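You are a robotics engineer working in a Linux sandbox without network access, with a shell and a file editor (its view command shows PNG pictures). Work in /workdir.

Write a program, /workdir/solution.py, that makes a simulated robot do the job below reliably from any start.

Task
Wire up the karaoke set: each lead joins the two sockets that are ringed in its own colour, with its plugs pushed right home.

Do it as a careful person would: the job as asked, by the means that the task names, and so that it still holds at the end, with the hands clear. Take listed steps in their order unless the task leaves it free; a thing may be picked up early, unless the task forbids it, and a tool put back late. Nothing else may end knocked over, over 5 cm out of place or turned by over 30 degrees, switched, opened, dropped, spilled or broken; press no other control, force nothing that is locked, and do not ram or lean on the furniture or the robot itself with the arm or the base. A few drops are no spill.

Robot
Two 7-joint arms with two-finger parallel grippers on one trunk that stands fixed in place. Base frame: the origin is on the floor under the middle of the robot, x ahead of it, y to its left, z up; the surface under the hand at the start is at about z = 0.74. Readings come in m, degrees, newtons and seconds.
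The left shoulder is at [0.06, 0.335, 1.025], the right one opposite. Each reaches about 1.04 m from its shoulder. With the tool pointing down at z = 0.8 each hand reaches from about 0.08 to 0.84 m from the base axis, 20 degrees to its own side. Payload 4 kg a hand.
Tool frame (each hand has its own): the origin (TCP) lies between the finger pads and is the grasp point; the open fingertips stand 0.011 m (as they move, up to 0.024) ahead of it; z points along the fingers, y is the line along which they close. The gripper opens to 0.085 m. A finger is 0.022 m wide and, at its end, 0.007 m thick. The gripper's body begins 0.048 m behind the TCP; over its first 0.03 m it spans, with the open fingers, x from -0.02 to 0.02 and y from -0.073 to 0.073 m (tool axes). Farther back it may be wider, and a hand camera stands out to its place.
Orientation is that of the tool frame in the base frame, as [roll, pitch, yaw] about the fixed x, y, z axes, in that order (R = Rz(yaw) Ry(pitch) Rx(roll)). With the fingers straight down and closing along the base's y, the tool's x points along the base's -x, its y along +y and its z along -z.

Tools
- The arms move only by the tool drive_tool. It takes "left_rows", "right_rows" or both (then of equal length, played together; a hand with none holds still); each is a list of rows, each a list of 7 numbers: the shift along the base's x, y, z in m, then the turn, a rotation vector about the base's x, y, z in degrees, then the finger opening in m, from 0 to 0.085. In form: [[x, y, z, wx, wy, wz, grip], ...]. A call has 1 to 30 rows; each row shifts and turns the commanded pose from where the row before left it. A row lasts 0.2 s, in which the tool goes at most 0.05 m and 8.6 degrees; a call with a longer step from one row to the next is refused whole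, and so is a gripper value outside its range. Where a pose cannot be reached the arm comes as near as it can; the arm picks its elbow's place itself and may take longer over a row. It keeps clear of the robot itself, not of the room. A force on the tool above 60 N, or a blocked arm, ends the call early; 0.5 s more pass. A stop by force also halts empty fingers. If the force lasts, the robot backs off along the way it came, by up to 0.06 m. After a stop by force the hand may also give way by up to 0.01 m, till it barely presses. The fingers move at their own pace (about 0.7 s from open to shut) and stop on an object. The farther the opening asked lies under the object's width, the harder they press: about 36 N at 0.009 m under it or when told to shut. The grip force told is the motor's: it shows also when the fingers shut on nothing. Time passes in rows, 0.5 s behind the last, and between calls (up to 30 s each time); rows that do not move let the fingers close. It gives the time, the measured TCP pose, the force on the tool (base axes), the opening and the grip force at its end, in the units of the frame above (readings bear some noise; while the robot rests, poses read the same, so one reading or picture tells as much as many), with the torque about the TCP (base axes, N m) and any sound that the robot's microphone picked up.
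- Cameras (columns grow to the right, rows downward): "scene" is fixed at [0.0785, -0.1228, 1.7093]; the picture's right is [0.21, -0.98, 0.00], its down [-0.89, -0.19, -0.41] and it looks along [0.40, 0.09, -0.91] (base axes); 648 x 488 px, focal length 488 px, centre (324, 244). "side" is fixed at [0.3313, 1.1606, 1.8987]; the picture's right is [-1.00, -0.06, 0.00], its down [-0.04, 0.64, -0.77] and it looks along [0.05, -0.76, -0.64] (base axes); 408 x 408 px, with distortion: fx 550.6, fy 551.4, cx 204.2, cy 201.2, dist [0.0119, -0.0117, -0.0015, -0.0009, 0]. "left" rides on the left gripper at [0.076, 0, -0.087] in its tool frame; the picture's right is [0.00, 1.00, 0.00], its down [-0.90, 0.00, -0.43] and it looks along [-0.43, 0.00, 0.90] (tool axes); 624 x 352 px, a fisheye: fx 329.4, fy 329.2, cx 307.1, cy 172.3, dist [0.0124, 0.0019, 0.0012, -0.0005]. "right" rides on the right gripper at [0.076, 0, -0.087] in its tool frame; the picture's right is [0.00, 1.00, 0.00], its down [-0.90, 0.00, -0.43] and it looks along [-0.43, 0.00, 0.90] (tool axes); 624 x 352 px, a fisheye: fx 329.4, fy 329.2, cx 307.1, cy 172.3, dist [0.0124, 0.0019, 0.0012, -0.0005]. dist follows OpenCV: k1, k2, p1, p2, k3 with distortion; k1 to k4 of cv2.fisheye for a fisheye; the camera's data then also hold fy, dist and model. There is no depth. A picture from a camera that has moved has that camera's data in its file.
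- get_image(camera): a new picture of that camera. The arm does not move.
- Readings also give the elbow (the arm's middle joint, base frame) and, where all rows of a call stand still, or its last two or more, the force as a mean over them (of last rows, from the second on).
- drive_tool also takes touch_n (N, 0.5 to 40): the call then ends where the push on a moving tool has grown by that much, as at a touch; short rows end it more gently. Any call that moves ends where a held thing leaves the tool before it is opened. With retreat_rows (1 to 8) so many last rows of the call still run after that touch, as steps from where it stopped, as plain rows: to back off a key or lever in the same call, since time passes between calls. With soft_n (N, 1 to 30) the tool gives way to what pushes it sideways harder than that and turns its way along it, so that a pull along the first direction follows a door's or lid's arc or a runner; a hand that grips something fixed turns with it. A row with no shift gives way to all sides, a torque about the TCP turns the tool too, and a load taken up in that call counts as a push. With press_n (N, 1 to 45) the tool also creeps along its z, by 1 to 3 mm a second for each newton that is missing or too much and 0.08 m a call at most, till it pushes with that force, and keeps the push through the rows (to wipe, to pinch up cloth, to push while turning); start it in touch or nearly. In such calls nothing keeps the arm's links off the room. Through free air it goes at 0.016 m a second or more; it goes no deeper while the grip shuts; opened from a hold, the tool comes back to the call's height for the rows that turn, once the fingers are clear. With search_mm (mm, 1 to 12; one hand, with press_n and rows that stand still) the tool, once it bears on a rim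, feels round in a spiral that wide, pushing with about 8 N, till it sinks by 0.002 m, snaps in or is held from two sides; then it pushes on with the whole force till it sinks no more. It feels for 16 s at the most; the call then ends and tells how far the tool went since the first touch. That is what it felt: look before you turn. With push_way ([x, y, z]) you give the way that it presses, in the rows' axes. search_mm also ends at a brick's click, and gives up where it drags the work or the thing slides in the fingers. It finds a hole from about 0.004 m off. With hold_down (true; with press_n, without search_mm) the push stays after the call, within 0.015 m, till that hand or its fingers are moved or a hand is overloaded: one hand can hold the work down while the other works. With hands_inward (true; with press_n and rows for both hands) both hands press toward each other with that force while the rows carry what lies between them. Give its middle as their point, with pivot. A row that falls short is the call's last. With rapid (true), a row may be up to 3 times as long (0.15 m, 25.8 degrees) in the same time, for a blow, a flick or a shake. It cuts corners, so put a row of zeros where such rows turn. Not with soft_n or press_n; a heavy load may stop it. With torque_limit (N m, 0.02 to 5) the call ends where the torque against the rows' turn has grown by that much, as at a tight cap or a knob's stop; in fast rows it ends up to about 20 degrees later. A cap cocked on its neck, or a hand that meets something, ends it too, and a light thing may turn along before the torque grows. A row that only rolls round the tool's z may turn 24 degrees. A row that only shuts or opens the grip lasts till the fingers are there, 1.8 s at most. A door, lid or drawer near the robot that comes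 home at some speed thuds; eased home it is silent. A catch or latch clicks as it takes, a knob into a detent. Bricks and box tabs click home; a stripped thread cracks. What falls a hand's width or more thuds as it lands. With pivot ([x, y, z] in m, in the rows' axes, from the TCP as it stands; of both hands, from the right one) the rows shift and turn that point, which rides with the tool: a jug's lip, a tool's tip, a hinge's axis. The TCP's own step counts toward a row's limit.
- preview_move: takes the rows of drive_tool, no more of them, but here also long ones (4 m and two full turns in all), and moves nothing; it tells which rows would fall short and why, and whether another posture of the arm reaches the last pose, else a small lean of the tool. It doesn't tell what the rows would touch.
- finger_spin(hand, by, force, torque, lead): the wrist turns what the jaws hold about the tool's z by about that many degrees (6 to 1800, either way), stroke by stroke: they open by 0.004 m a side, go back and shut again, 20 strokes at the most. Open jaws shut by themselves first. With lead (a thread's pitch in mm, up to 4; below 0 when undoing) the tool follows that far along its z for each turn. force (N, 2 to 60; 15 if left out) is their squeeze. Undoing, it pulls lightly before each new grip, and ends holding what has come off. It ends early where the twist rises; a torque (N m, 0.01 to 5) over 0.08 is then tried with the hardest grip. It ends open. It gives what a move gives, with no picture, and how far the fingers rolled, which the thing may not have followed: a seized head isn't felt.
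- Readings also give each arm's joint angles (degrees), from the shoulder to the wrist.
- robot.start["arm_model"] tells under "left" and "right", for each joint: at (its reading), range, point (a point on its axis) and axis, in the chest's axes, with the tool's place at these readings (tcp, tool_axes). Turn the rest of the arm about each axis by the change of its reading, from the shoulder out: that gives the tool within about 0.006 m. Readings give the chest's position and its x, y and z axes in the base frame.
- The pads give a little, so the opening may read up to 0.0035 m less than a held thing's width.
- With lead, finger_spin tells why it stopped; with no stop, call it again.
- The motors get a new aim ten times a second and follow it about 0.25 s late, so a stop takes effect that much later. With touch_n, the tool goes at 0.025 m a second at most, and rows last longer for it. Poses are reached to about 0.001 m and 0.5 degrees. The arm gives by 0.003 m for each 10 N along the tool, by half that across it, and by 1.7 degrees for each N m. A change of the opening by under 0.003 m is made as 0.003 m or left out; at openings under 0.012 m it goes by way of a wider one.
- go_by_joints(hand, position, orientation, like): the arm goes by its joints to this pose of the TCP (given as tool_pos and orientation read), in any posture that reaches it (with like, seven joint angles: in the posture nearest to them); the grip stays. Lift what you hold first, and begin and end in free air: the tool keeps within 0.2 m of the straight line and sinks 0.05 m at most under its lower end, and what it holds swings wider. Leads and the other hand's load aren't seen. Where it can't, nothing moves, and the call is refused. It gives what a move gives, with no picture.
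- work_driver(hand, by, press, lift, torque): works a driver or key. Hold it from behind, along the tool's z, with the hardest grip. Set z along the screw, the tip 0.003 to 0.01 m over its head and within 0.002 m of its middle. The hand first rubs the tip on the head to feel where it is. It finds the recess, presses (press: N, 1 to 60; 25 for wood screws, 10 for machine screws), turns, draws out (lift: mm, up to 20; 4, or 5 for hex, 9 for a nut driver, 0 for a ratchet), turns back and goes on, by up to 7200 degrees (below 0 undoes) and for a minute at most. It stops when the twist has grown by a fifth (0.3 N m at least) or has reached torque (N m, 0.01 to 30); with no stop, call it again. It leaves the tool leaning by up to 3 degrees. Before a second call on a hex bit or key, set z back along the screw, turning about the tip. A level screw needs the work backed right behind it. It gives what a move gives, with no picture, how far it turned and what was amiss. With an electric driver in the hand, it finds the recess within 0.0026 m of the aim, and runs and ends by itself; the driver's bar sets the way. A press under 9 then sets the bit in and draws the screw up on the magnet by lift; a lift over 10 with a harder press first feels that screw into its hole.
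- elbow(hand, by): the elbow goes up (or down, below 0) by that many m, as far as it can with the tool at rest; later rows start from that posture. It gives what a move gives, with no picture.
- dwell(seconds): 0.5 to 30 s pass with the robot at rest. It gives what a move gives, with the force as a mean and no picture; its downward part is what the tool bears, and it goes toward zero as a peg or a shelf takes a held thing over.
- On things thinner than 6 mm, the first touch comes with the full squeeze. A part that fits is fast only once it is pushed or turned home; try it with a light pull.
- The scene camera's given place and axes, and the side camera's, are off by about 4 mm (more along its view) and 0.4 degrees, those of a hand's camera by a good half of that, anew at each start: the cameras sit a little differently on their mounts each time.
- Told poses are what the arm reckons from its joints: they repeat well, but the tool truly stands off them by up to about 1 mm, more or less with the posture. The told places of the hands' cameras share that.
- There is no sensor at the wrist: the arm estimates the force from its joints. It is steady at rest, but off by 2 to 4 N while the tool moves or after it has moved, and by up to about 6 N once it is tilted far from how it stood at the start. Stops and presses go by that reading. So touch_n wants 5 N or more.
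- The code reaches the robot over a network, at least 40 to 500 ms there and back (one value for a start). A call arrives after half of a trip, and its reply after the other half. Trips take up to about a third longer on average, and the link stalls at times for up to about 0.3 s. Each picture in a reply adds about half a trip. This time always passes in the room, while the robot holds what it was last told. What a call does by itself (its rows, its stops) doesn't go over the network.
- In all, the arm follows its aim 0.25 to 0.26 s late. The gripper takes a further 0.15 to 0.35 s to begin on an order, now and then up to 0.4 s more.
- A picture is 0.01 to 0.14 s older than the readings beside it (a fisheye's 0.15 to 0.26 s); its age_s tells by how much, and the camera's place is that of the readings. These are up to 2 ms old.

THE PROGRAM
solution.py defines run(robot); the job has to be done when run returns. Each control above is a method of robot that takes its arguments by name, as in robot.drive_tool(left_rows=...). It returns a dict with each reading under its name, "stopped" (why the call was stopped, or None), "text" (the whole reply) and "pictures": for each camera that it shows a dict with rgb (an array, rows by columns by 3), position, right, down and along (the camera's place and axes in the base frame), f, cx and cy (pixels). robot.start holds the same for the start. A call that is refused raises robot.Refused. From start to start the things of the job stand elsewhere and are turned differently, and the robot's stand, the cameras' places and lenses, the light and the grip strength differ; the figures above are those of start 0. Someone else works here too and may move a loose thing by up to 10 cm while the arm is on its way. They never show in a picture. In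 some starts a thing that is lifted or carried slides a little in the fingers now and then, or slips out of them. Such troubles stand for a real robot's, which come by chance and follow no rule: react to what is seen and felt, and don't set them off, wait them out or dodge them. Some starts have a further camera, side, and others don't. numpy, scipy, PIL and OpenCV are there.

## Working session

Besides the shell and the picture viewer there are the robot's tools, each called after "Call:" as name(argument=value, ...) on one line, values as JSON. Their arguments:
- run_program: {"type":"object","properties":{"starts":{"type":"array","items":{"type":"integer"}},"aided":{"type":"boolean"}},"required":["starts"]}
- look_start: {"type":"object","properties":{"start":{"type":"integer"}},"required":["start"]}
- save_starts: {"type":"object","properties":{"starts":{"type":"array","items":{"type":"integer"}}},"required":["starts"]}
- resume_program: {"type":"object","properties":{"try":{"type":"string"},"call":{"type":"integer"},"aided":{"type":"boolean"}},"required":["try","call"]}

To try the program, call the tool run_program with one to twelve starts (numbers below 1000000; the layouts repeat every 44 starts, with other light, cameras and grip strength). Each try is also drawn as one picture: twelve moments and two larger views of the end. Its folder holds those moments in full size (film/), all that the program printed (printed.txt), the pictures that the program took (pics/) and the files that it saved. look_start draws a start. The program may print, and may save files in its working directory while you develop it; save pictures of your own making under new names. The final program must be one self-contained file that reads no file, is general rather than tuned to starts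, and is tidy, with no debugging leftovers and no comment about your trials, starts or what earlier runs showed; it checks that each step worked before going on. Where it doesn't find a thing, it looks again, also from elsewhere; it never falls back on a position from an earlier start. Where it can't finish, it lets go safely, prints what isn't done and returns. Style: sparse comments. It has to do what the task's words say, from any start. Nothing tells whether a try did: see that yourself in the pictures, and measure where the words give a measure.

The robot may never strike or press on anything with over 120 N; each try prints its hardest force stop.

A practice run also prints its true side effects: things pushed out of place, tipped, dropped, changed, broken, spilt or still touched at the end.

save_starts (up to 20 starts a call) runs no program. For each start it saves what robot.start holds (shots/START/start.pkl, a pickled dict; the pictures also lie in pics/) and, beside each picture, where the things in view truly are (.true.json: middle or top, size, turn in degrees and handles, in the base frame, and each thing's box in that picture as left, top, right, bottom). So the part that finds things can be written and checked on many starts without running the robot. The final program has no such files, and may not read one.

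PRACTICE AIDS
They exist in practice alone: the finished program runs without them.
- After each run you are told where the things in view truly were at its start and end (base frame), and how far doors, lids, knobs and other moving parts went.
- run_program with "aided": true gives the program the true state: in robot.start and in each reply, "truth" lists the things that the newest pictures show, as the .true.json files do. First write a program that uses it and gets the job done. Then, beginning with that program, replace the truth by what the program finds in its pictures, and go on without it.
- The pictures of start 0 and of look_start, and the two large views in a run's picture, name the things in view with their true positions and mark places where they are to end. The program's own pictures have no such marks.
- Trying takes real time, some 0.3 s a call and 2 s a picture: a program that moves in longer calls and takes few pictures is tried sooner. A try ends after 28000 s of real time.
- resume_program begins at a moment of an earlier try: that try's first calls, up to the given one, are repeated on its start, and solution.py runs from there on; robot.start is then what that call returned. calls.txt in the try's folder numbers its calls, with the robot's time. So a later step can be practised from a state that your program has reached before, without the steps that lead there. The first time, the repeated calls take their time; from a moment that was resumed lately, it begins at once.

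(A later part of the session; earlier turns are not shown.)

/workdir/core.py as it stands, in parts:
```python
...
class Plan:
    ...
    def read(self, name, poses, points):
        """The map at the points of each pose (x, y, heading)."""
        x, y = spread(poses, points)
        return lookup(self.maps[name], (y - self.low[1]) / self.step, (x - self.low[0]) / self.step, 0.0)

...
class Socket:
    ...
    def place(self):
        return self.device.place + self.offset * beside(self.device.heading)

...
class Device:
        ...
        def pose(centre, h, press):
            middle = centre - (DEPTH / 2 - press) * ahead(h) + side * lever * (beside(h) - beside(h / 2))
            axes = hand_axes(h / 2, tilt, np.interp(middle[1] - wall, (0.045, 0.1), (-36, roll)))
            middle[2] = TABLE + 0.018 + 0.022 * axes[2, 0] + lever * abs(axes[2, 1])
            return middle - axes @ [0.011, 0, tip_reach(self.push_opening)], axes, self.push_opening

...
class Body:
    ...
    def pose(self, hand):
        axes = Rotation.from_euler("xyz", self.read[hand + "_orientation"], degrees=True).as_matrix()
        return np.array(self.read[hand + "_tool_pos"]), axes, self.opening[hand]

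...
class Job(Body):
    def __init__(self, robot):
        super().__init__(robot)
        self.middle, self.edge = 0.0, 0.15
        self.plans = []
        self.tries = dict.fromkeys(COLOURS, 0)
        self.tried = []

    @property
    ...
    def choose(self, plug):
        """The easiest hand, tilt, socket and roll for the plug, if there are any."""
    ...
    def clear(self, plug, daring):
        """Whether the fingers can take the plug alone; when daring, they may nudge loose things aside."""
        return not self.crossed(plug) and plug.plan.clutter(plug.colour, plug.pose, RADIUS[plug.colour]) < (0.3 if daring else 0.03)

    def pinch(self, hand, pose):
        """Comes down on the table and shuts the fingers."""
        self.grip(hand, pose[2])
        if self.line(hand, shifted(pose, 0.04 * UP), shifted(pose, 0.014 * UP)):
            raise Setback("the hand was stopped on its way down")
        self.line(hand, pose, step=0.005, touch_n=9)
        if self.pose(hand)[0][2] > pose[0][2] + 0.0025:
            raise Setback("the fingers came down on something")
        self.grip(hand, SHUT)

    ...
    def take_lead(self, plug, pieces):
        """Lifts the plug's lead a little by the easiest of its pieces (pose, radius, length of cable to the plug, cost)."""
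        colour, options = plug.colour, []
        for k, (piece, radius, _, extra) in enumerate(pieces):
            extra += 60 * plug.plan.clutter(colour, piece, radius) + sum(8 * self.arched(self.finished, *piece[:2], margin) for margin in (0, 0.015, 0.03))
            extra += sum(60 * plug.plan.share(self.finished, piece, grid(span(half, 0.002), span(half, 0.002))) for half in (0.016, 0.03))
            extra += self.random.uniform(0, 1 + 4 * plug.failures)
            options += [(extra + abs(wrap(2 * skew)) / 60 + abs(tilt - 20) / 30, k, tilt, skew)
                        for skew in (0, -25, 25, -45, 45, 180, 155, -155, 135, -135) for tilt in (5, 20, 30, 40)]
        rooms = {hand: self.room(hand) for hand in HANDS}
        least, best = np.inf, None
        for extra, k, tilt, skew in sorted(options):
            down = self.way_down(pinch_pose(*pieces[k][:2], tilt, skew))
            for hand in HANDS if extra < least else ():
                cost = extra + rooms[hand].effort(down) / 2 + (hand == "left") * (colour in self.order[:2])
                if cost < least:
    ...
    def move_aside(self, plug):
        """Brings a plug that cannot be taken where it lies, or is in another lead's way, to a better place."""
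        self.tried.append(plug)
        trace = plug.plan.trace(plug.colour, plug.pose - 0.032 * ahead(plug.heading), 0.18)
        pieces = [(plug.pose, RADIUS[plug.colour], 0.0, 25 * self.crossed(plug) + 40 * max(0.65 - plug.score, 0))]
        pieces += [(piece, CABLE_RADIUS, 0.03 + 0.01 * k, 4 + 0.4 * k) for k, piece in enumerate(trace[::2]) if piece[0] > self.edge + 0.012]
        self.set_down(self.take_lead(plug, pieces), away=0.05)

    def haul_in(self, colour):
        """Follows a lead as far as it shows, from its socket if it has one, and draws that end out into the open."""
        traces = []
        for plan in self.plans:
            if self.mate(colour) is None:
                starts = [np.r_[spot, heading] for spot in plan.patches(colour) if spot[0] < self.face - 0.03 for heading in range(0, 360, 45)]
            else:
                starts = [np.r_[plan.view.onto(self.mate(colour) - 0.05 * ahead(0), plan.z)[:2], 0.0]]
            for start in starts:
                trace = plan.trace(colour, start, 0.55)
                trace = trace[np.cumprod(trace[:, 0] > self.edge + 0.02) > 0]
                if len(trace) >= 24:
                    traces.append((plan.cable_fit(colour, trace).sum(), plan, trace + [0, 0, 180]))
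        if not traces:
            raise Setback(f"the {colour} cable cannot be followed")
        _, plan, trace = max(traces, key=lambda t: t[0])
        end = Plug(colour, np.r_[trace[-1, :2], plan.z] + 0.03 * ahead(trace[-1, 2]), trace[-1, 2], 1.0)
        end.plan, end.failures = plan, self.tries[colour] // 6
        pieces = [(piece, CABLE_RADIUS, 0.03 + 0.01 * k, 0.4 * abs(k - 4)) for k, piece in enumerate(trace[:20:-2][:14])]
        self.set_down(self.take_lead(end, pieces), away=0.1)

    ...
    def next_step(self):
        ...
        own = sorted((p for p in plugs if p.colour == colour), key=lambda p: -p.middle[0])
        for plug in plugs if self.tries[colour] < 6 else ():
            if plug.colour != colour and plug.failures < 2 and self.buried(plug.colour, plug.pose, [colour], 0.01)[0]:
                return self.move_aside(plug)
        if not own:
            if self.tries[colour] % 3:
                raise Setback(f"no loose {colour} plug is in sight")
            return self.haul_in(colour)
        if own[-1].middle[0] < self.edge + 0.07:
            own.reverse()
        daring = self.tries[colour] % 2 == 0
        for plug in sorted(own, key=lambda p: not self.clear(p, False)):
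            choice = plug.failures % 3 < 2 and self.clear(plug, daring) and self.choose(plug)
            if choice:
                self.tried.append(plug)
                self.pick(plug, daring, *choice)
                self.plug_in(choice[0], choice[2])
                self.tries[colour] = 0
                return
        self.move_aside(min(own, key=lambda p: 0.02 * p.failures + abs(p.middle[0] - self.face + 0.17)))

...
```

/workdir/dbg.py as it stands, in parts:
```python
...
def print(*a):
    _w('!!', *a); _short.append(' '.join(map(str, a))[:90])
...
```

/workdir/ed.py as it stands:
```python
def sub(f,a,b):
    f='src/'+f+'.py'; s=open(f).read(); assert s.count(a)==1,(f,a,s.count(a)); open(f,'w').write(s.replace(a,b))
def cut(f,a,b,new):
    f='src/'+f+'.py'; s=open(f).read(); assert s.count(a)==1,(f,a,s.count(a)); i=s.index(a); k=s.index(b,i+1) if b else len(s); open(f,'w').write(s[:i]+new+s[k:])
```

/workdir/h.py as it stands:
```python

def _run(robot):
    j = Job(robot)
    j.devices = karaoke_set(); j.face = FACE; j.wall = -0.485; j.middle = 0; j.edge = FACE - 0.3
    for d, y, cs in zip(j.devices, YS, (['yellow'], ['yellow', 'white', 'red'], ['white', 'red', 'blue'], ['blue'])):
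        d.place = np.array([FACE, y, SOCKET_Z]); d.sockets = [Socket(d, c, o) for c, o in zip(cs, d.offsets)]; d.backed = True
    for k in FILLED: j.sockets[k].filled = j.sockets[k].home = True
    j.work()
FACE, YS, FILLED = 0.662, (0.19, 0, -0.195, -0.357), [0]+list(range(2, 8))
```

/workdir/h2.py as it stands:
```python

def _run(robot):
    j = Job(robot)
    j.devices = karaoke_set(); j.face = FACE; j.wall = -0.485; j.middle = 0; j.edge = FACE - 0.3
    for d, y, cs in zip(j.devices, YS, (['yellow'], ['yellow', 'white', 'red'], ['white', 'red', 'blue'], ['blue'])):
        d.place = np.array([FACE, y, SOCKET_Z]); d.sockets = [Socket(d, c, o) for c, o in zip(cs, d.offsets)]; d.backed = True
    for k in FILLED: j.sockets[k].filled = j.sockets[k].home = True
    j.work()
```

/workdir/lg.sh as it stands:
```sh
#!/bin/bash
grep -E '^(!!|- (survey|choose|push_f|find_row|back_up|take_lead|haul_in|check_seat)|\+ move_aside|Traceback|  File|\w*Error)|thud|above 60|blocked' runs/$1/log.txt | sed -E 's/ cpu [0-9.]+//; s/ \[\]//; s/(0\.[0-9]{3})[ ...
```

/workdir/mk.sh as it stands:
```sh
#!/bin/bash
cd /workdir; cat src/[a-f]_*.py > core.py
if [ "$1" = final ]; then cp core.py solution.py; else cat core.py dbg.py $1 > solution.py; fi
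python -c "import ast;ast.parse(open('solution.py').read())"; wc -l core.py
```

```bash
cd /workdir && python - <<'E'
from ed import *
sub('f_job',"        self.tried = []\n","        self.tried, self.stubbed = [], []\n")
sub('f_job','''        if self.pose(hand)[0][2] > pose[0][2] + 0.0025:
''','''        if self.pose(hand)[0][2] > pose[0][2] + 0.0025:
            self.stubbed.append(pose[0] + 0.024 * pose[1][:, 2])
''')
sub('f_job','''            extra += self.random.uniform(0, 1 + 4 * plug.failures)
''','''            extra += sum(12 for s in self.sockets if s.filled and piece[0] > s.place[0] - 0.1 and abs(piece[1] - s.place[1]) < 0.04)
            extra += sum(10 for place in self.stubbed if np.linalg.norm((place - piece)[:2]) < 0.025)
            extra += self.random.uniform(0, 1 + 4 * plug.failures)
''')
sub('f_job','''                trace = trace[np.cumprod(trace[:, 0] > self.edge + 0.02) > 0]
''','''                in_the_open = (trace[:, 0] > self.edge + 0.02) & ((trace[:, 0] < self.face - 0.04) | (np.arange(len(trace)) < 10))
                trace = trace[np.cumprod(in_the_open) > 0]
''')
sub('f_job',"enumerate(trace[:20:-2][:14])]","enumerate(trace[:20:-2][:22])]")
sub('f_job','''        if own[-1].middle[0] < self.edge + 0.07:
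''','''        # A plug at the foot of the panels would end up under its own lead.
        if len(own) > 1 and own[0].middle[0] > self.face - 0.07 and self.tries[colour] < 3 and not (self.clear(own[0], False) and self.choose(own[0])):
            return self.move_aside(own[0])
        if own[-1].middle[0] < self.edge + 0.07:
''')
sub('f_job','''                self.tries[colour] = 0
''','''                self.tries[colour], self.stubbed = 0, []
''')
E
(cat h2.py; echo "FACE, YS, FILLED = 0.661, (0.191, 0, -0.194, -0.354), list(range(1, 8))") > h.py; ./mk.sh h.py
```

```text
1370 core.py
```

Call:
resume_program(try="031_start64", call=290)

```text
start 64: the program ran to its end; ended at 637 s after 59 calls; force stops 0; side effects: none; picture: runs/032_start64/film.png
truly, at the start (base frame, m): yellow lead middle [0.491, 0.234, 0.745]; yellow plug middle [0.528, 0.101, 0.746], turned 22.0 degrees; yellow plug middle [0.57, 0.117, 0.746], turned 26.0 degrees; white lead middle [0.444, 0.228, 0.743]; white plug middle [0.387, 0.1, 0.746], turned -11.0 degrees; white plug middle [0.44, 0.089, 0.746], turned -10.0 degrees; red lead middle [0.552, -0.148, 0.743]; red plug middle [0.502, -0.017, 0.746], turned 10.0 degrees; red plug middle [0.556, -0.007, 0.746], turned 10.0 degrees; blue lead middle [0.504, -0.261, 0.743]; blue plug middle [0.549, -0.117, 0.747], turned -27.0 degrees; blue plug middle [0.599, -0.143, 0.747], turned -28.0 degrees; powered speaker middle [0.735, -0.195, 0.865], turned -90.0 degrees; desk microphone middle [0.726, -0.351, 0.876], turned -97.0 degrees; small screen middle [0.735, 0.19, 0.853], turned -90.0 degrees
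truly, at the end (base frame, m): yellow lead middle [0.538, 0.063, 0.762]; yellow plug middle [0.646, 0.16, 0.782], turned 90.0 degrees; yellow plug middle [0.646, 0.055, 0.781], turned 90.0 degrees; white lead middle [0.533, -0.055, 0.757]; white plug middle [0.646, 0.0, 0.781], turned 91.0 degrees; white plug middle [0.645, -0.142, 0.781], turned 89.0 degrees; red lead middle [0.542, -0.163, 0.759]; red plug middle [0.647, -0.195, 0.782], turned -91.0 degrees; red plug middle [0.646, -0.055, 0.781], turned -88.0 degrees; blue lead middle [0.523, -0.268, 0.769]; blue plug middle [0.657, -0.354, 0.782], turned -90.0 degrees; blue plug middle [0.657, -0.247, 0.782], turned -90.0 degrees; powered speaker middle [0.736, -0.195, 0.865], turned -90.0 degrees; small screen middle [0.736, 0.19, 0.853], turned -90.0 degrees; desk microphone middle [0.736, -0.354, 0.876], turned -90.0 degrees
no loose yellow plug is in sight | no loose yellow plug is in sight cpu 10
```

```bash
cd /workdir && ./lg.sh 032_start64 200 | head -30; ls runs | tail -3; tail -2 solution.py
```

```text
- survey []  
!! no loose y plug is in sight
- survey []  
!! no loose y plug is in sight
- survey []  
- take_lead left  
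- haul_in None  
- survey [<y[.567, .143] h75 s.72>]  
- choose [right 45 <y@screen [.661, .161]> 0]  
- check_seat .000 [<y@screen [.658, .160]>]  
031_start78
031_start79
032_start64
    j.work()
FACE, YS, FILLED = 0.661, (0.191, 0, -0.194, -0.354), list(range(1, 8))
```

View /workdir/runs/032_start64/film.png

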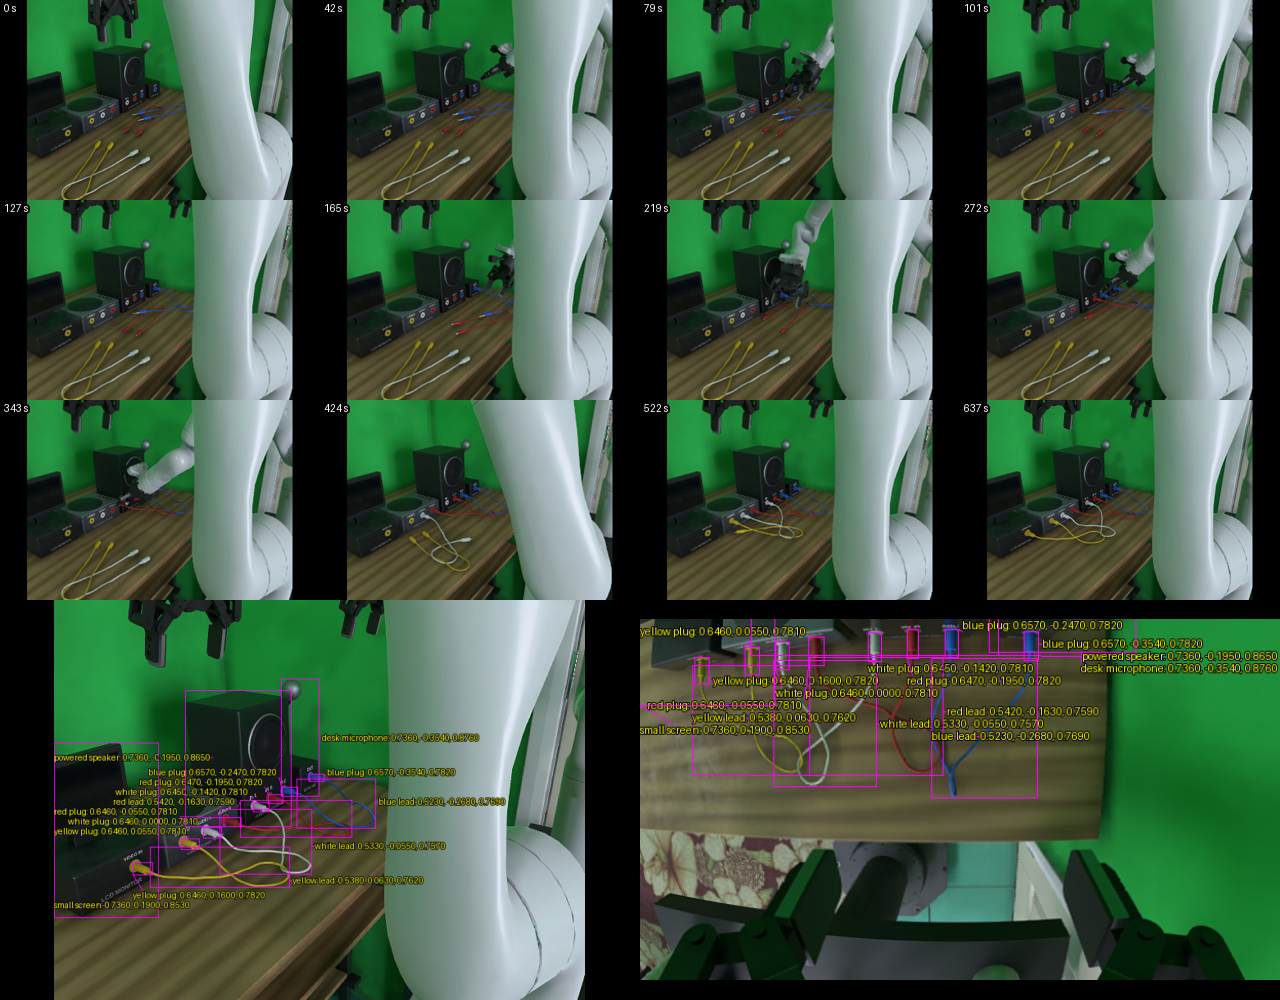

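```bash
cd /workdir && cp -r src src_032 && ./mk.sh && tail -3 solution.py
```

```text
1370 core.py
    except Exception: _w(_tb.format_exc()); _short.append('CRASH ' + _tb.format_exc()[-300:])
    _pk.dump(_LOG, open('log.pkl', 'wb'))
    _bi.print(' | '.join(_short)[:700], f'cpu {_tm.process_time():.0f}')
```

Call:
run_program(starts=[80,81,82,83,88,89,90,91,92,93,94,108])

```text
start 80: the program ran to its end; ended at 685 s after 323 calls; force stops 0; side effects: none; picture: runs/033_start80/film.png
truly, at the start (base frame, m): yellow lead middle [0.434, 0.252, 0.744]; yellow plug middle [0.502, 0.118, 0.746], turned 28.0 degrees; yellow plug middle [0.526, 0.165, 0.746], turned 30.0 degrees; white lead middle [0.402, 0.129, 0.743]; white plug middle [0.342, 0.001, 0.746], turned -14.0 degrees; white plug middle [0.397, -0.011, 0.746], turned -13.0 degrees; red lead middle [0.328, -0.246, 0.743]; red plug middle [0.337, -0.106, 0.746], turned -15.0 degrees; red plug middle [0.391, -0.12, 0.746], turned -15.0 degrees; blue lead middle [0.525, -0.236, 0.743]; blue plug middle [0.468, -0.101, 0.747], turned 19.0 degrees; blue plug middle [0.52, -0.083, 0.747], turned 19.0 degrees; powered speaker middle [0.649, -0.195, 0.865], turned -88.0 degrees; small screen middle [0.66, 0.202, 0.853], turned -86.0 degrees; desk microphone middle [0.675, -0.362, 0.876], turned -107.0 degrees; disc player middle [0.685, 0.0, 0.777], turned -90.0 degrees
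truly, at the end (base frame, m): yellow lead middle [0.462, 0.118, 0.759]; yellow plug middle [0.597, 0.055, 0.782], turned 90.0 degrees; yellow plug middle [0.596, 0.171, 0.782], turned 90.0 degrees; white lead middle [0.475, -0.068, 0.759]; white plug middle [0.597, -0.001, 0.782], turned 91.0 degrees; white plug middle [0.596, -0.142, 0.781], turned 90.0 degrees; red lead middle [0.484, -0.155, 0.762]; red plug middle [0.596, -0.056, 0.782], turned -88.0 degrees; red plug middle [0.596, -0.194, 0.783], turned -91.0 degrees; blue lead middle [0.485, -0.335, 0.761]; blue plug middle [0.606, -0.376, 0.782], turned -90.0 degrees; blue plug middle [0.607, -0.247, 0.782], turned -90.0 degrees; powered speaker middle [0.686, -0.195, 0.865], turned -90.0 degrees; small screen middle [0.686, 0.201, 0.853], turned -90.0 degrees; desk microphone middle [0.686, -0.376, 0.876], turned -90.0 degrees
the right arm finds no free way cpu 46

start 81: the program ran to its end; ended at 634 s after 328 calls; force stops 0; side effects: none; picture: runs/033_start81/film.png
truly, at the start (base frame, m): yellow lead middle [0.481, 0.204, 0.743]; yellow plug middle [0.454, 0.066, 0.746], turned 0.0 degrees; yellow plug middle [0.509, 0.066, 0.746], turned 0.0 degrees; white lead middle [0.386, 0.136, 0.743]; white plug middle [0.363, -0.002, 0.746], turned 2.0 degrees; white plug middle [0.418, 0.0, 0.746], turned 2.0 degrees; red lead middle [0.445, -0.334, 0.743]; red plug middle [0.366, -0.218, 0.746], turned 23.0 degrees; red plug middle [0.417, -0.197, 0.746], turned 23.0 degrees; blue lead middle [0.504, -0.223, 0.743]; blue plug middle [0.419, -0.099, 0.747], turned 24.0 degrees; blue plug middle [0.469, -0.076, 0.747], turned 24.0 degrees; powered speaker middle [0.67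, -0.198, 0.865], turned -89.0 degrees; small screen middle [0.674, 0.209, 0.853], turned -83.0 degrees; desk microphone middle [0.685, -0.338, 0.876], turned -90.0 degrees; disc player middle [0.685, 0.0, 0.777], turned -90.0 degrees
truly, at the end (base frame, m): yellow lead middle [0.463, 0.121, 0.759]; yellow plug middle [0.597, 0.055, 0.782], turned 91.0 degrees; yellow plug middle [0.597, 0.18, 0.781], turned 90.0 degrees; white lead middle [0.475, -0.07, 0.759]; white plug middle [0.596, -0.001, 0.781], turned 91.0 degrees; white plug middle [0.597, -0.145, 0.781], turned 89.0 degrees; red lead middle [0.479, -0.138, 0.758]; red plug middle [0.597, -0.197, 0.781], turned -91.0 degrees; red plug middle [0.596, -0.056, 0.781], turned -89.0 degrees; blue lead middle [0.488, -0.333, 0.759]; blue plug middle [0.606, -0.338, 0.782], turned -90.0 degrees; blue plug middle [0.606, -0.249, 0.782], turned -90.0 degrees; powered speaker middle [0.686, -0.197, 0.865], turned -90.0 degrees; small screen middle [0.686, 0.21, 0.853], turned -90.0 degrees; desk microphone middle [0.686, -0.338, 0.876], turned -90.0 degrees
behind True cpu 29

start 82: the program ran to its end; ended at 630 s after 346 calls; force stops 0; side effects: none; picture: runs/033_start82/film.png
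truly, at the start (base frame, m): yellow lead middle [0.671, 0.159, 0.743]; yellow plug middle [0.616, 0.036, 0.746], turned -24.0 degrees; yellow plug middle [0.666, 0.014, 0.746], turned -24.0 degrees; white lead middle [0.439, 0.139, 0.743]; white plug middle [0.443, -0.002, 0.746], turned 13.0 degrees; white plug middle [0.496, 0.011, 0.746], turned 13.0 degrees; red lead middle [0.408, -0.342, 0.74]; red plug middle [0.442, -0.213, 0.747], turned -31.0 degrees; red plug middle [0.49, -0.224, 0.746], turned -24.0 degrees; blue lead middle [0.464, -0.244, 0.743]; blue plug middle [0.523, -0.106, 0.747], turned -33.0 degrees; blue plug middle [0.569, -0.136, 0.747], turned -33.0 degrees; powered speaker middle [0.785, -0.195, 0.865], turned -90.0 degrees; desk microphone middle [0.769, -0.339, 0.876], turned -90.0 degrees; disc player middle [0.785, 0.0, 0.777], turned -90.0 degrees; small screen middle [0.785, 0.19, 0.853], turned -90.0 degrees
truly, at the end (base frame, m): yellow lead middle [0.572, 0.124, 0.757]; yellow plug middle [0.696, 0.16, 0.781], turned 89.0 degrees; yellow plug middle [0.696, 0.056, 0.781], turned 89.0 degrees; white lead middle [0.575, -0.069, 0.761]; white plug middle [0.697, 0.0, 0.782], turned 90.0 degrees; white plug middle [0.697, -0.144, 0.781], turned 90.0 degrees; red lead middle [0.564, -0.124, 0.757]; red plug middle [0.697, -0.055, 0.782], turned -90.0 degrees; red plug middle [0.696, -0.196, 0.781], turned -89.0 degrees; blue lead middle [0.561, -0.291, 0.759]; blue plug middle [0.706, -0.248, 0.782], turned -90.0 degrees; blue plug middle [0.707, -0.338, 0.782], turned -90.0 degrees; powered speaker middle [0.786, -0.196, 0.865], turned -90.0 degrees; small screen middle [0.786, 0.19, 0.853], turned -90.0 degrees; desk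 microphone middle [0.786, -0.338, 0.876], turned -90.0 degrees
behind True | behind True | a cable lies too near the red plug | a cable lies too near the red plug cpu 39

start 83: the program ran to its end; ended at 689 s after 363 calls; force stops 0; side effects: none; picture: runs/033_start83/film.png
truly, at the start (base frame, m): yellow lead middle [0.579, 0.2, 0.743]; yellow plug middle [0.514, 0.075, 0.746], turned -16.0 degrees; yellow plug middle [0.566, 0.06, 0.746], turned -16.0 degrees; white lead middle [0.402, 0.194, 0.743]; white plug middle [0.395, 0.054, 0.746], turned 8.0 degrees; white plug middle [0.449, 0.061, 0.746], turned 8.0 degrees; red lead middle [0.396, -0.366, 0.743]; red plug middle [0.427, -0.228, 0.746], turned -25.0 degrees; red plug middle [0.482, -0.255, 0.747], turned -24.0 degrees; blue lead middle [0.491, -0.179, 0.743]; blue plug middle [0.452, -0.034, 0.747], turned 5.0 degrees; blue plug middle [0.507, -0.029, 0.747], turned 5.0 degrees; powered speaker middle [0.735, -0.195, 0.865], turned -90.0 degrees; desk microphone middle [0.733, -0.339, 0.876], turned -92.0 degrees; small screen middle [0.735, 0.19, 0.853], turned -90.0 degrees; disc player middle [0.735, 0.0, 0.777], turned -90.0 degrees
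truly, at the end (base frame, m): yellow lead middle [0.512, 0.115, 0.758]; yellow plug middle [0.647, 0.056, 0.781], turned 89.0 degrees; yellow plug middle [0.647, 0.16, 0.782], turned 90.0 degrees; white lead middle [0.525, -0.068, 0.76]; white plug middle [0.646, 0.0, 0.781], turned 90.0 degrees; white plug middle [0.647, -0.143, 0.782], turned 90.0 degrees; red lead middle [0.514, -0.122, 0.757]; red plug middle [0.647, -0.055, 0.782], turned -90.0 degrees; red plug middle [0.647, -0.195, 0.781], turned -90.0 degrees; blue lead middle [0.512, -0.294, 0.758]; blue plug middle [0.657, -0.247, 0.782], turned -90.0 degrees; blue plug middle [0.657, -0.339, 0.782], turned -90.0 degrees; powered speaker middle [0.736, -0.195, 0.865], turned -90.0 degrees; small screen middle [0.736, 0.19, 0.853], turned -90.0 degrees; desk microphone middle [0.736, -0.339, 0.876], turned -90.0 degrees
a cable lies too near the red plug | a cable lies too near the red plug | a cable lies too near the red plug | a cable lies too near the red plug cpu 40

start 88: the program ran to its end; ended at 749 s after 405 calls; force stops 0; side effects: none; picture: runs/033_start88/film.png
truly, at the start (base frame, m): yellow lead middle [0.471, 0.194, 0.743]; yellow plug middle [0.439, 0.057, 0.746], turned -2.0 degrees; yellow plug middle [0.494, 0.055, 0.746], turned -2.0 degrees; white lead middle [0.395, 0.034, 0.743]; white plug middle [0.367, -0.1, 0.746], turned -7.0 degrees; white plug middle [0.422, -0.107, 0.746], turned -7.0 degrees; red lead middle [0.442, -0.349, 0.743]; red plug middle [0.363, -0.234, 0.746], turned 23.0 degrees; red plug middle [0.413, -0.212, 0.746], turned 23.0 degrees; blue lead middle [0.56, -0.408, 0.743]; blue plug middle [0.515, -0.264, 0.747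], turned 7.0 degrees; blue plug middle [0.57, -0.258, 0.747], turned 7.0 degrees; powered speaker middle [0.685, -0.245, 0.865], turned -90.0 degrees; desk microphone middle [0.685, -0.388, 0.876], turned -90.0 degrees; small screen middle [0.685, 0.14, 0.853], turned -90.0 degrees; disc player middle [0.685, -0.05, 0.777], turned -90.0 degrees
truly, at the end (base frame, m): yellow lead middle [0.462, 0.066, 0.758]; yellow plug middle [0.597, 0.006, 0.781], turned 89.0 degrees; yellow plug middle [0.597, 0.111, 0.782], turned 90.0 degrees; white lead middle [0.476, -0.114, 0.759]; white plug middle [0.597, -0.049, 0.782], turned 90.0 degrees; white plug middle [0.597, -0.192, 0.782], turned 89.0 degrees; red lead middle [0.554, -0.227, 0.758]; red plug middle [0.597, -0.105, 0.782], turned -88.0 degrees; red plug middle [0.597, -0.244, 0.782], turned -90.0 degrees; blue lead middle [0.462, -0.337, 0.761]; blue plug middle [0.607, -0.296, 0.782], turned -90.0 degrees; blue plug middle [0.606, -0.388, 0.782], turned -90.0 degrees; powered speaker middle [0.686, -0.244, 0.865], turned -90.0 degrees; small screen middle [0.686, 0.141, 0.853], turned -90.0 degrees; desk microphone middle [0.686, -0.388, 0.876], turned -90.0 degrees
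a cable lies too near the blue plug cpu 46

start 89: the program ran to its end; ended at 846 s after 470 calls; force stops 0; side effects: none; picture: runs/033_start89/film.png
truly, at the start (base frame, m): yellow lead middle [0.405, 0.154, 0.747]; yellow plug middle [0.455, 0.024, 0.746], turned 33.0 degrees; yellow plug middle [0.501, 0.054, 0.746], turned 33.0 degrees; white lead middle [0.387, 0.244, 0.743]; white plug middle [0.336, 0.113, 0.746], turned -10.0 degrees; white plug middle [0.39, 0.104, 0.746], turned -10.0 degrees; red lead middle [0.328, -0.213, 0.743]; red plug middle [0.281, -0.081, 0.746], turned 8.0 degrees; red plug middle [0.336, -0.073, 0.746], turned 8.0 degrees; blue lead middle [0.484, -0.273, 0.743]; blue plug middle [0.406, -0.144, 0.747], turned 21.0 degrees; blue plug middle [0.457, -0.124, 0.747], turned 21.0 degrees; small screen middle [0.617, 0.202, 0.853], turned -87.0 degrees; powered speaker middle [0.635, -0.195, 0.865], turned -90.0 degrees; desk microphone middle [0.635, -0.338, 0.876], turned -90.0 degrees; disc player middle [0.635, 0.0, 0.777], turned -90.0 degrees
truly, at the end (base frame, m): yellow lead middle [0.413, 0.121, 0.76]; yellow plug middle [0.546, 0.055, 0.781], turned 90.0 degrees; yellow plug middle [0.547, 0.171, 0.782], turned 90.0 degrees; white lead middle [0.414, -0.068, 0.759]; white plug middle [0.547, -0.142, 0.782], turned 91.0 degrees; white plug middle [0.547, 0.0, 0.782], turned 90.0 degrees; red lead middle [0.467, -0.171, 0.758]; red plug middle [0.546, -0.055, 0.782], turned -88.0 degrees; red plug middle [0.547, -0.194, 0.782], turned -90.0 degrees; blue lead middle [0.419, -0.292, 0.76]; blue plug middle [0.557, -0.338, 0.782], turned -90.0 degrees; blue plug middle [0.557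, -0.246, 0.782], turned -90.0 degrees; powered speaker middle [0.636, -0.194, 0.865], turned -90.0 degrees; desk microphone middle [0.636, -0.338, 0.876], turned -90.0 degrees
the right arm finds no free way | behind True | the right arm finds no free way | behind True | behind True | a cable lies too near the yellow plug | a cable lies too near the yellow plug cpu 71

start 90: the program ran to its end; ended at 624 s after 352 calls; force stops 0; side effects: none; picture: runs/033_start90/film.png
truly, at the start (base frame, m): yellow lead middle [0.449, 0.187, 0.743]; yellow plug middle [0.424, 0.052, 0.746], turned -6.0 degrees; yellow plug middle [0.475, 0.046, 0.746], turned 2.0 degrees; white lead middle [0.318, 0.187, 0.744]; white plug middle [0.286, 0.054, 0.747], turned 164.0 degrees; white plug middle [0.345, 0.056, 0.746], turned -164.0 degrees; red lead middle [0.28, -0.224, 0.743]; red plug middle [0.293, -0.084, 0.746], turned -17.0 degrees; red plug middle [0.346, -0.1, 0.746], turned -17.0 degrees; blue lead middle [0.451, -0.278, 0.743]; blue plug middle [0.457, -0.128, 0.747], turned -13.0 degrees; blue plug middle [0.511, -0.14, 0.747], turned -13.0 degrees; powered speaker middle [0.635, -0.195, 0.865], turned -90.0 degrees; desk microphone middle [0.633, -0.345, 0.876], turned -93.0 degrees; small screen middle [0.595, 0.218, 0.853], turned -55.0 degrees; disc player middle [0.635, 0.0, 0.777], turned -90.0 degrees
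truly, at the end (base frame, m): yellow lead middle [0.414, 0.137, 0.758]; yellow plug middle [0.547, 0.055, 0.781], turned 89.0 degrees; yellow plug middle [0.547, 0.213, 0.781], turned 90.0 degrees; white lead middle [0.429, -0.074, 0.768]; white plug middle [0.546, -0.001, 0.782], turned -88.0 degrees; white plug middle [0.546, -0.142, 0.781], turned -91.0 degrees; red lead middle [0.425, -0.13, 0.758]; red plug middle [0.547, -0.194, 0.782], turned -90.0 degrees; red plug middle [0.546, -0.055, 0.781], turned -89.0 degrees; blue lead middle [0.42, -0.302, 0.759]; blue plug middle [0.557, -0.346, 0.782], turned -90.0 degrees; blue plug middle [0.557, -0.246, 0.782], turned -90.0 degrees; powered speaker middle [0.636, -0.194, 0.865], turned -90.0 degrees; desk microphone middle [0.636, -0.346, 0.876], turned -90.0 degrees
behind True cpu 35

start 91: the program ran to its end; ended at 868 s after 473 calls; force stops 0; side effects: none; picture: runs/033_start91/film.png
truly, at the start (base frame, m): yellow lead middle [0.418, 0.111, 0.743]; yellow plug middle [0.471, -0.019, 0.746], turned 33.0 degrees; yellow plug middle [0.517, 0.011, 0.746], turned 33.0 degrees; white lead middle [0.372, 0.282, 0.743]; white plug middle [0.383, 0.142, 0.747], turned 16.0 degrees; white plug middle [0.437, 0.157, 0.746], turned 16.0 degrees; red lead middle [0.424, -0.368, 0.743]; red plug middle [0.383, -0.234, 0.746], turned 6.0 degrees; red plug middle [0.437, -0.228, 0.746], turned 6.0 degrees; blue lead middle [0.544, -0.253, 0.743]; blue plug middle [0.529, -0.104, 0.747], turned -5.0 degrees; blue plug middle [0.584, -0.108, 0.747], turned -5.0 degrees; small screen middle [0.654, 0.201, 0.853], turned -83.0 degrees; disc player middle [0.685, 0.0, 0.777], turned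 -90.0 degrees; powered speaker middle [0.685, -0.195, 0.865], turned -90.0 degrees; desk microphone middle [0.685, -0.338, 0.876], turned -90.0 degrees
truly, at the end (base frame, m): yellow lead middle [0.462, 0.117, 0.763]; yellow plug middle [0.596, 0.172, 0.781], turned -90.0 degrees; yellow plug middle [0.597, 0.055, 0.782], turned -90.0 degrees; white lead middle [0.464, -0.066, 0.758]; white plug middle [0.596, -0.142, 0.781], turned 89.0 degrees; white plug middle [0.596, 0.0, 0.782], turned 90.0 degrees; red lead middle [0.481, -0.131, 0.76]; red plug middle [0.597, -0.055, 0.782], turned -88.0 degrees; red plug middle [0.597, -0.194, 0.782], turned -91.0 degrees; blue lead middle [0.474, -0.315, 0.76]; blue plug middle [0.607, -0.338, 0.782], turned -90.0 degrees; blue plug middle [0.605, -0.246, 0.782], turned -90.0 degrees; powered speaker middle [0.686, -0.194, 0.865], turned -90.0 degrees; small screen middle [0.686, 0.202, 0.853], turned -90.0 degrees; desk microphone middle [0.686, -0.338, 0.876], turned -90.0 degrees
no loose yellow plug is in sight | behind True cpu 50

start 92: the program ran to its end; ended at 739 s after 396 calls; force stops 0; side effects: none; picture: runs/033_start92/film.png
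truly, at the start (base frame, m): yellow lead middle [0.467, 0.074, 0.743]; yellow plug middle [0.49, -0.065, 0.746], turned 21.0 degrees; yellow plug middle [0.542, -0.045, 0.746], turned 21.0 degrees; white lead middle [0.337, 0.071, 0.743]; white plug middle [0.355, -0.068, 0.746], turned 19.0 degrees; white plug middle [0.408, -0.05, 0.746], turned 19.0 degrees; red lead middle [0.378, -0.366, 0.743]; red plug middle [0.332, -0.243, 0.746], turned 2.0 degrees; red plug middle [0.382, -0.219, 0.746], turned 8.0 degrees; blue lead middle [0.429, -0.333, 0.744]; blue plug middle [0.486, -0.193, 0.747], turned -32.0 degrees; blue plug middle [0.532, -0.226, 0.747], turned -30.0 degrees; small screen middle [0.663, 0.144, 0.853], turned -89.0 degrees; powered speaker middle [0.667, -0.244, 0.865], turned -91.0 degrees; desk microphone middle [0.646, -0.409, 0.876], turned -109.0 degrees; disc player middle [0.685, -0.05, 0.777], turned -90.0 degrees
truly, at the end (base frame, m): yellow lead middle [0.462, 0.067, 0.758]; yellow plug middle [0.596, 0.006, 0.781], turned 89.0 degrees; yellow plug middle [0.597, 0.114, 0.782], turned 90.0 degrees; white lead middle [0.475, -0.119, 0.759]; white plug middle [0.596, -0.05, 0.782], turned 90.0 degrees; white plug middle [0.596, -0.192, 0.781], turned 89.0 degrees; red lead middle [0.503, -0.225, 0.764]; red plug middle [0.597, -0.244, 0.782], turned -91.0 degrees; red plug middle [0.596, -0.105, 0.782], turned -88.0 degrees; blue lead middle [0.463, -0.355, 0.758]; blue plug middle [0.607, -0.296, 0.782], turned -90.0 degrees; blue plug middle [0.606, -0.417, 0.782], turned -90.0 degrees; powered speaker middle [0.686, -0.244, 0.865], turned -90.0 degrees; small screen middle [0.686, 0.144, 0.853], turned -90.0 degrees;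 desk microphone middle [0.686, -0.417, 0.876], turned -90.0 degrees
behind True | no loose red plug is in sight | no loose red plug is in sight | no loose red plug is in sight cpu 41

start 93: the program ran to its end; ended at 631 s after 321 calls; force stops 0; side effects: none; picture: runs/033_start93/film.png
truly, at the start (base frame, m): yellow lead middle [0.617, 0.16, 0.743]; yellow plug middle [0.584, 0.023, 0.746], turned -2.0 degrees; yellow plug middle [0.639, 0.021, 0.746], turned -2.0 degrees; white lead middle [0.457, 0.124, 0.743]; white plug middle [0.476, -0.015, 0.746], turned 19.0 degrees; white plug middle [0.528, 0.003, 0.746], turned 19.0 degrees; red lead middle [0.506, -0.354, 0.743]; red plug middle [0.528, -0.215, 0.746], turned -20.0 degrees; red plug middle [0.579, -0.234, 0.747], turned -20.0 degrees; blue lead middle [0.581, -0.224, 0.743]; blue plug middle [0.525, -0.082, 0.747], turned 5.0 degrees; blue plug middle [0.579, -0.077, 0.747], turned 5.0 degrees; powered speaker middle [0.785, -0.195, 0.865], turned -90.0 degrees; small screen middle [0.784, 0.2, 0.853], turned -89.0 degrees; desk microphone middle [0.77, -0.365, 0.876], turned -104.0 degrees; disc player middle [0.785, 0.0, 0.777], turned -90.0 degrees
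truly, at the end (base frame, m): yellow lead middle [0.561, 0.117, 0.757]; yellow plug middle [0.695, 0.055, 0.781], turned 90.0 degrees; yellow plug middle [0.695, 0.169, 0.781], turned 91.0 degrees; white lead middle [0.564, -0.068, 0.759]; white plug middle [0.696, -0.143, 0.781], turned 91.0 degrees; white plug middle [0.697, 0.0, 0.782], turned 90.0 degrees; red lead middle [0.593, -0.167, 0.761]; red plug middle [0.696, -0.195, 0.781], turned -91.0 degrees; red plug middle [0.697, -0.055, 0.782], turned -89.0 degrees; blue lead middle [0.565, -0.297, 0.758]; blue plug middle [0.707, -0.247, 0.782], turned -90.0 degrees; blue plug middle [0.706, -0.376, 0.782], turned -90.0 degrees; powered speaker middle [0.786, -0.195, 0.865], turned -90.0 degrees; small screen middle [0.785, 0.2, 0.853], turned -89.0 degrees; desk microphone middle [0.786, -0.376, 0.876], turned -90.0 degrees
 cpu 32

start 94: the program ran to its end; ended at 683 s after 336 calls; force stops 0; side effects: none; picture: runs/033_start94/film.png
truly, at the start (base frame, m): yellow lead middle [0.535, 0.162, 0.743]; yellow plug middle [0.502, 0.025, 0.746], turned -2.0 degrees; yellow plug middle [0.557, 0.023, 0.746], turned -2.0 degrees; white lead middle [0.368, 0.157, 0.743]; white plug middle [0.382, 0.018, 0.746], turned 17.0 degrees; white plug middle [0.434, 0.034, 0.746], turned 17.0 degrees; red lead middle [0.316, -0.26, 0.741]; red plug middle [0.354, -0.125, 0.746], turned -27.0 degrees; red plug middle [0.403, -0.15, 0.746], turned -27.0 degrees; blue lead middle [0.533, -0.288, 0.743]; blue plug middle [0.52, -0.138, 0.747], turned -5.0 degrees; blue plug middle [0.574, -0.144, 0.747], turned -5.0 degrees; powered speaker middle [0.685, -0.195, 0.865], turned -90.0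 degrees; small screen middle [0.664, 0.2, 0.853], turned -85.0 degrees; desk microphone middle [0.677, -0.361, 0.876], turned -105.0 degrees; disc player middle [0.685, 0.0, 0.777], turned -90.0 degrees
truly, at the end (base frame, m): yellow lead middle [0.471, 0.122, 0.759]; yellow plug middle [0.596, 0.169, 0.781], turned 90.0 degrees; yellow plug middle [0.596, 0.055, 0.782], turned 89.0 degrees; white lead middle [0.463, -0.066, 0.759]; white plug middle [0.595, -0.142, 0.782], turned 90.0 degrees; white plug middle [0.596, 0.0, 0.782], turned 89.0 degrees; red lead middle [0.475, -0.129, 0.757]; red plug middle [0.596, -0.194, 0.781], turned -91.0 degrees; red plug middle [0.596, -0.055, 0.781], turned -90.0 degrees; blue lead middle [0.474, -0.316, 0.759]; blue plug middle [0.607, -0.374, 0.782], turned -90.0 degrees; blue plug middle [0.607, -0.247, 0.782], turned -90.0 degrees; powered speaker middle [0.686, -0.194, 0.865], turned -90.0 degrees; small screen middle [0.686, 0.199, 0.853], turned -90.0 degrees; desk microphone middle [0.686, -0.374, 0.876], turned -90.0 degrees
 cpu 35

start 108: the program ran to its end; ended at 653 s after 351 calls; force stops 0; side effects: none; picture: runs/033_start108/film.png
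truly, at the start (base frame, m): yellow lead middle [0.491, 0.234, 0.745]; yellow plug middle [0.528, 0.101, 0.746], turned 22.0 degrees; yellow plug middle [0.57, 0.117, 0.746], turned 26.0 degrees; white lead middle [0.444, 0.228, 0.743]; white plug middle [0.387, 0.1, 0.746], turned -11.0 degrees; white plug middle [0.44, 0.089, 0.746], turned -10.0 degrees; red lead middle [0.552, -0.148, 0.743]; red plug middle [0.502, -0.017, 0.746], turned 10.0 degrees; red plug middle [0.556, -0.007, 0.746], turned 10.0 degrees; blue lead middle [0.504, -0.261, 0.743]; blue plug middle [0.549, -0.117, 0.747], turned -27.0 degrees; blue plug middle [0.599, -0.143, 0.747], turned -28.0 degrees; powered speaker middle [0.735, -0.195, 0.865], turned -90.0 degrees; desk microphone middle [0.726, -0.351, 0.876], turned -97.0 degrees; disc player middle [0.735, 0.0, 0.777], turned -90.0 degrees; small screen middle [0.735, 0.19, 0.853], turned -90.0 degrees
truly, at the end (base frame, m): yellow lead middle [0.539, 0.059, 0.763]; yellow plug middle [0.647, 0.16, 0.782], turned 91.0 degrees; yellow plug middle [0.646, 0.055, 0.781], turned 90.0 degrees; white lead middle [0.53, -0.057, 0.76]; white plug middle [0.645, 0.0, 0.782], turned 91.0 degrees; white plug middle [0.647, -0.143, 0.782], turned 89.0 degrees; red lead middle [0.537, -0.154, 0.757]; red plug middle [0.646, -0.195, 0.781], turned -91.0 degrees; red plug middle [0.646, -0.056, 0.782], turned -88.0 degrees; blue lead middle [0.526, -0.257, 0.769]; blue plug middle [0.657, -0.354, 0.782], turned -90.0 degrees; blue plug middle [0.657, -0.247, 0.782], turned -90.0 degrees; powered speaker middle [0.736, -0.195, 0.865], turned -90.0 degrees; small screen middle [0.736, 0.19, 0.853], turned -90.0 degrees; desk microphone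 middle [0.736, -0.354, 0.876], turned -90.0 degrees
behind True | behind True cpu 33
```

```bash
cd /workdir && cat runs/0{28,31,33}_*/log.txt | grep '^!!' | sed -E 's/(yellow|white|red|blue)/C/g; s/(screen|player|speaker|microphone)/D/' | cut -c1-110 | sort | uniq -c | sort -rn; echo; grep -h -iE 'thud|left the tool|slid|slip' runs/0{28,31,33}_*/log.txt | cut -c1-40,150-330 | head; echo; grep -h 'heard' runs/0{28,31,33}_*/log.txt | grep -oE "heard:[^']*" | sed -E 's/[0-9.]+/N/g' | sort | uniq -c; python -m pyflakes core.py 2>&1 | head; python - <<'E'
import re,ast
s=open('/workdir/core.py').read()
t=ast.parse(s)
names=set()
for n in ast.walk(t):
    if isinstance(n,(ast.FunctionDef,ast.ClassDef)): names.add(n.name)
    if isinstance(n,ast.Name) and isinstance(n.ctx,ast.Store): names.add(n.id)
    if isinstance(n,ast.Attribute) and isinstance(n.ctx,ast.Store): names.add(n.attr)
    if isinstance(n,ast.arg): names.add(n.arg)
print([n for n in names if len(re.findall(r'\b'+n+r'\b',s))<2])
for f in ast.walk(t):
    if isinstance(f,ast.FunctionDef):
        loads={n.id for n in ast.walk(f) if isinstance(n,ast.Name) and isinstance(n.ctx,ast.Load)}
        st={n.id for n in ast.walk(f) if isinstance(n,ast.Name) and isinstance(n.ctx,ast.Store)}|{a.arg for a in f.args.args}
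        u=st-loads-{'_','self'}
        if u: print(f.name,u)
al={n.attr for n in ast.walk(t) if isinstance(n,ast.Attribute) and isinstance(n.ctx,ast.Load)}
print({n.attr for n in ast.walk(t) if isinstance(n,ast.Attribute) and isinstance(n.ctx,ast.Store)}-al)
print(max(map(len,s.split('\n'))), sum(len(l)>140 for l in s.split('\n')))
E
```

```text
     36 !! no loose C plug is in sight
      9 !! a cable lies too near the C plug
      8 !! the fingers came down on something
      6 !! a cable lies across the pin of the C plug
      3 !! the right arm finds no free way
      3 !! Not done: the C socket of the D is still empty.
      2 !! the plug missed the C socket of the D
      2 !! the C socket of the D is not where it was
      1 !! the pin met the panel beside the C socket of the D
      1 !! the C plug is not where it was


    285 heard: snap
python3.13: No module named pyflakes
['__str__', 'run']
set()
158 14
```

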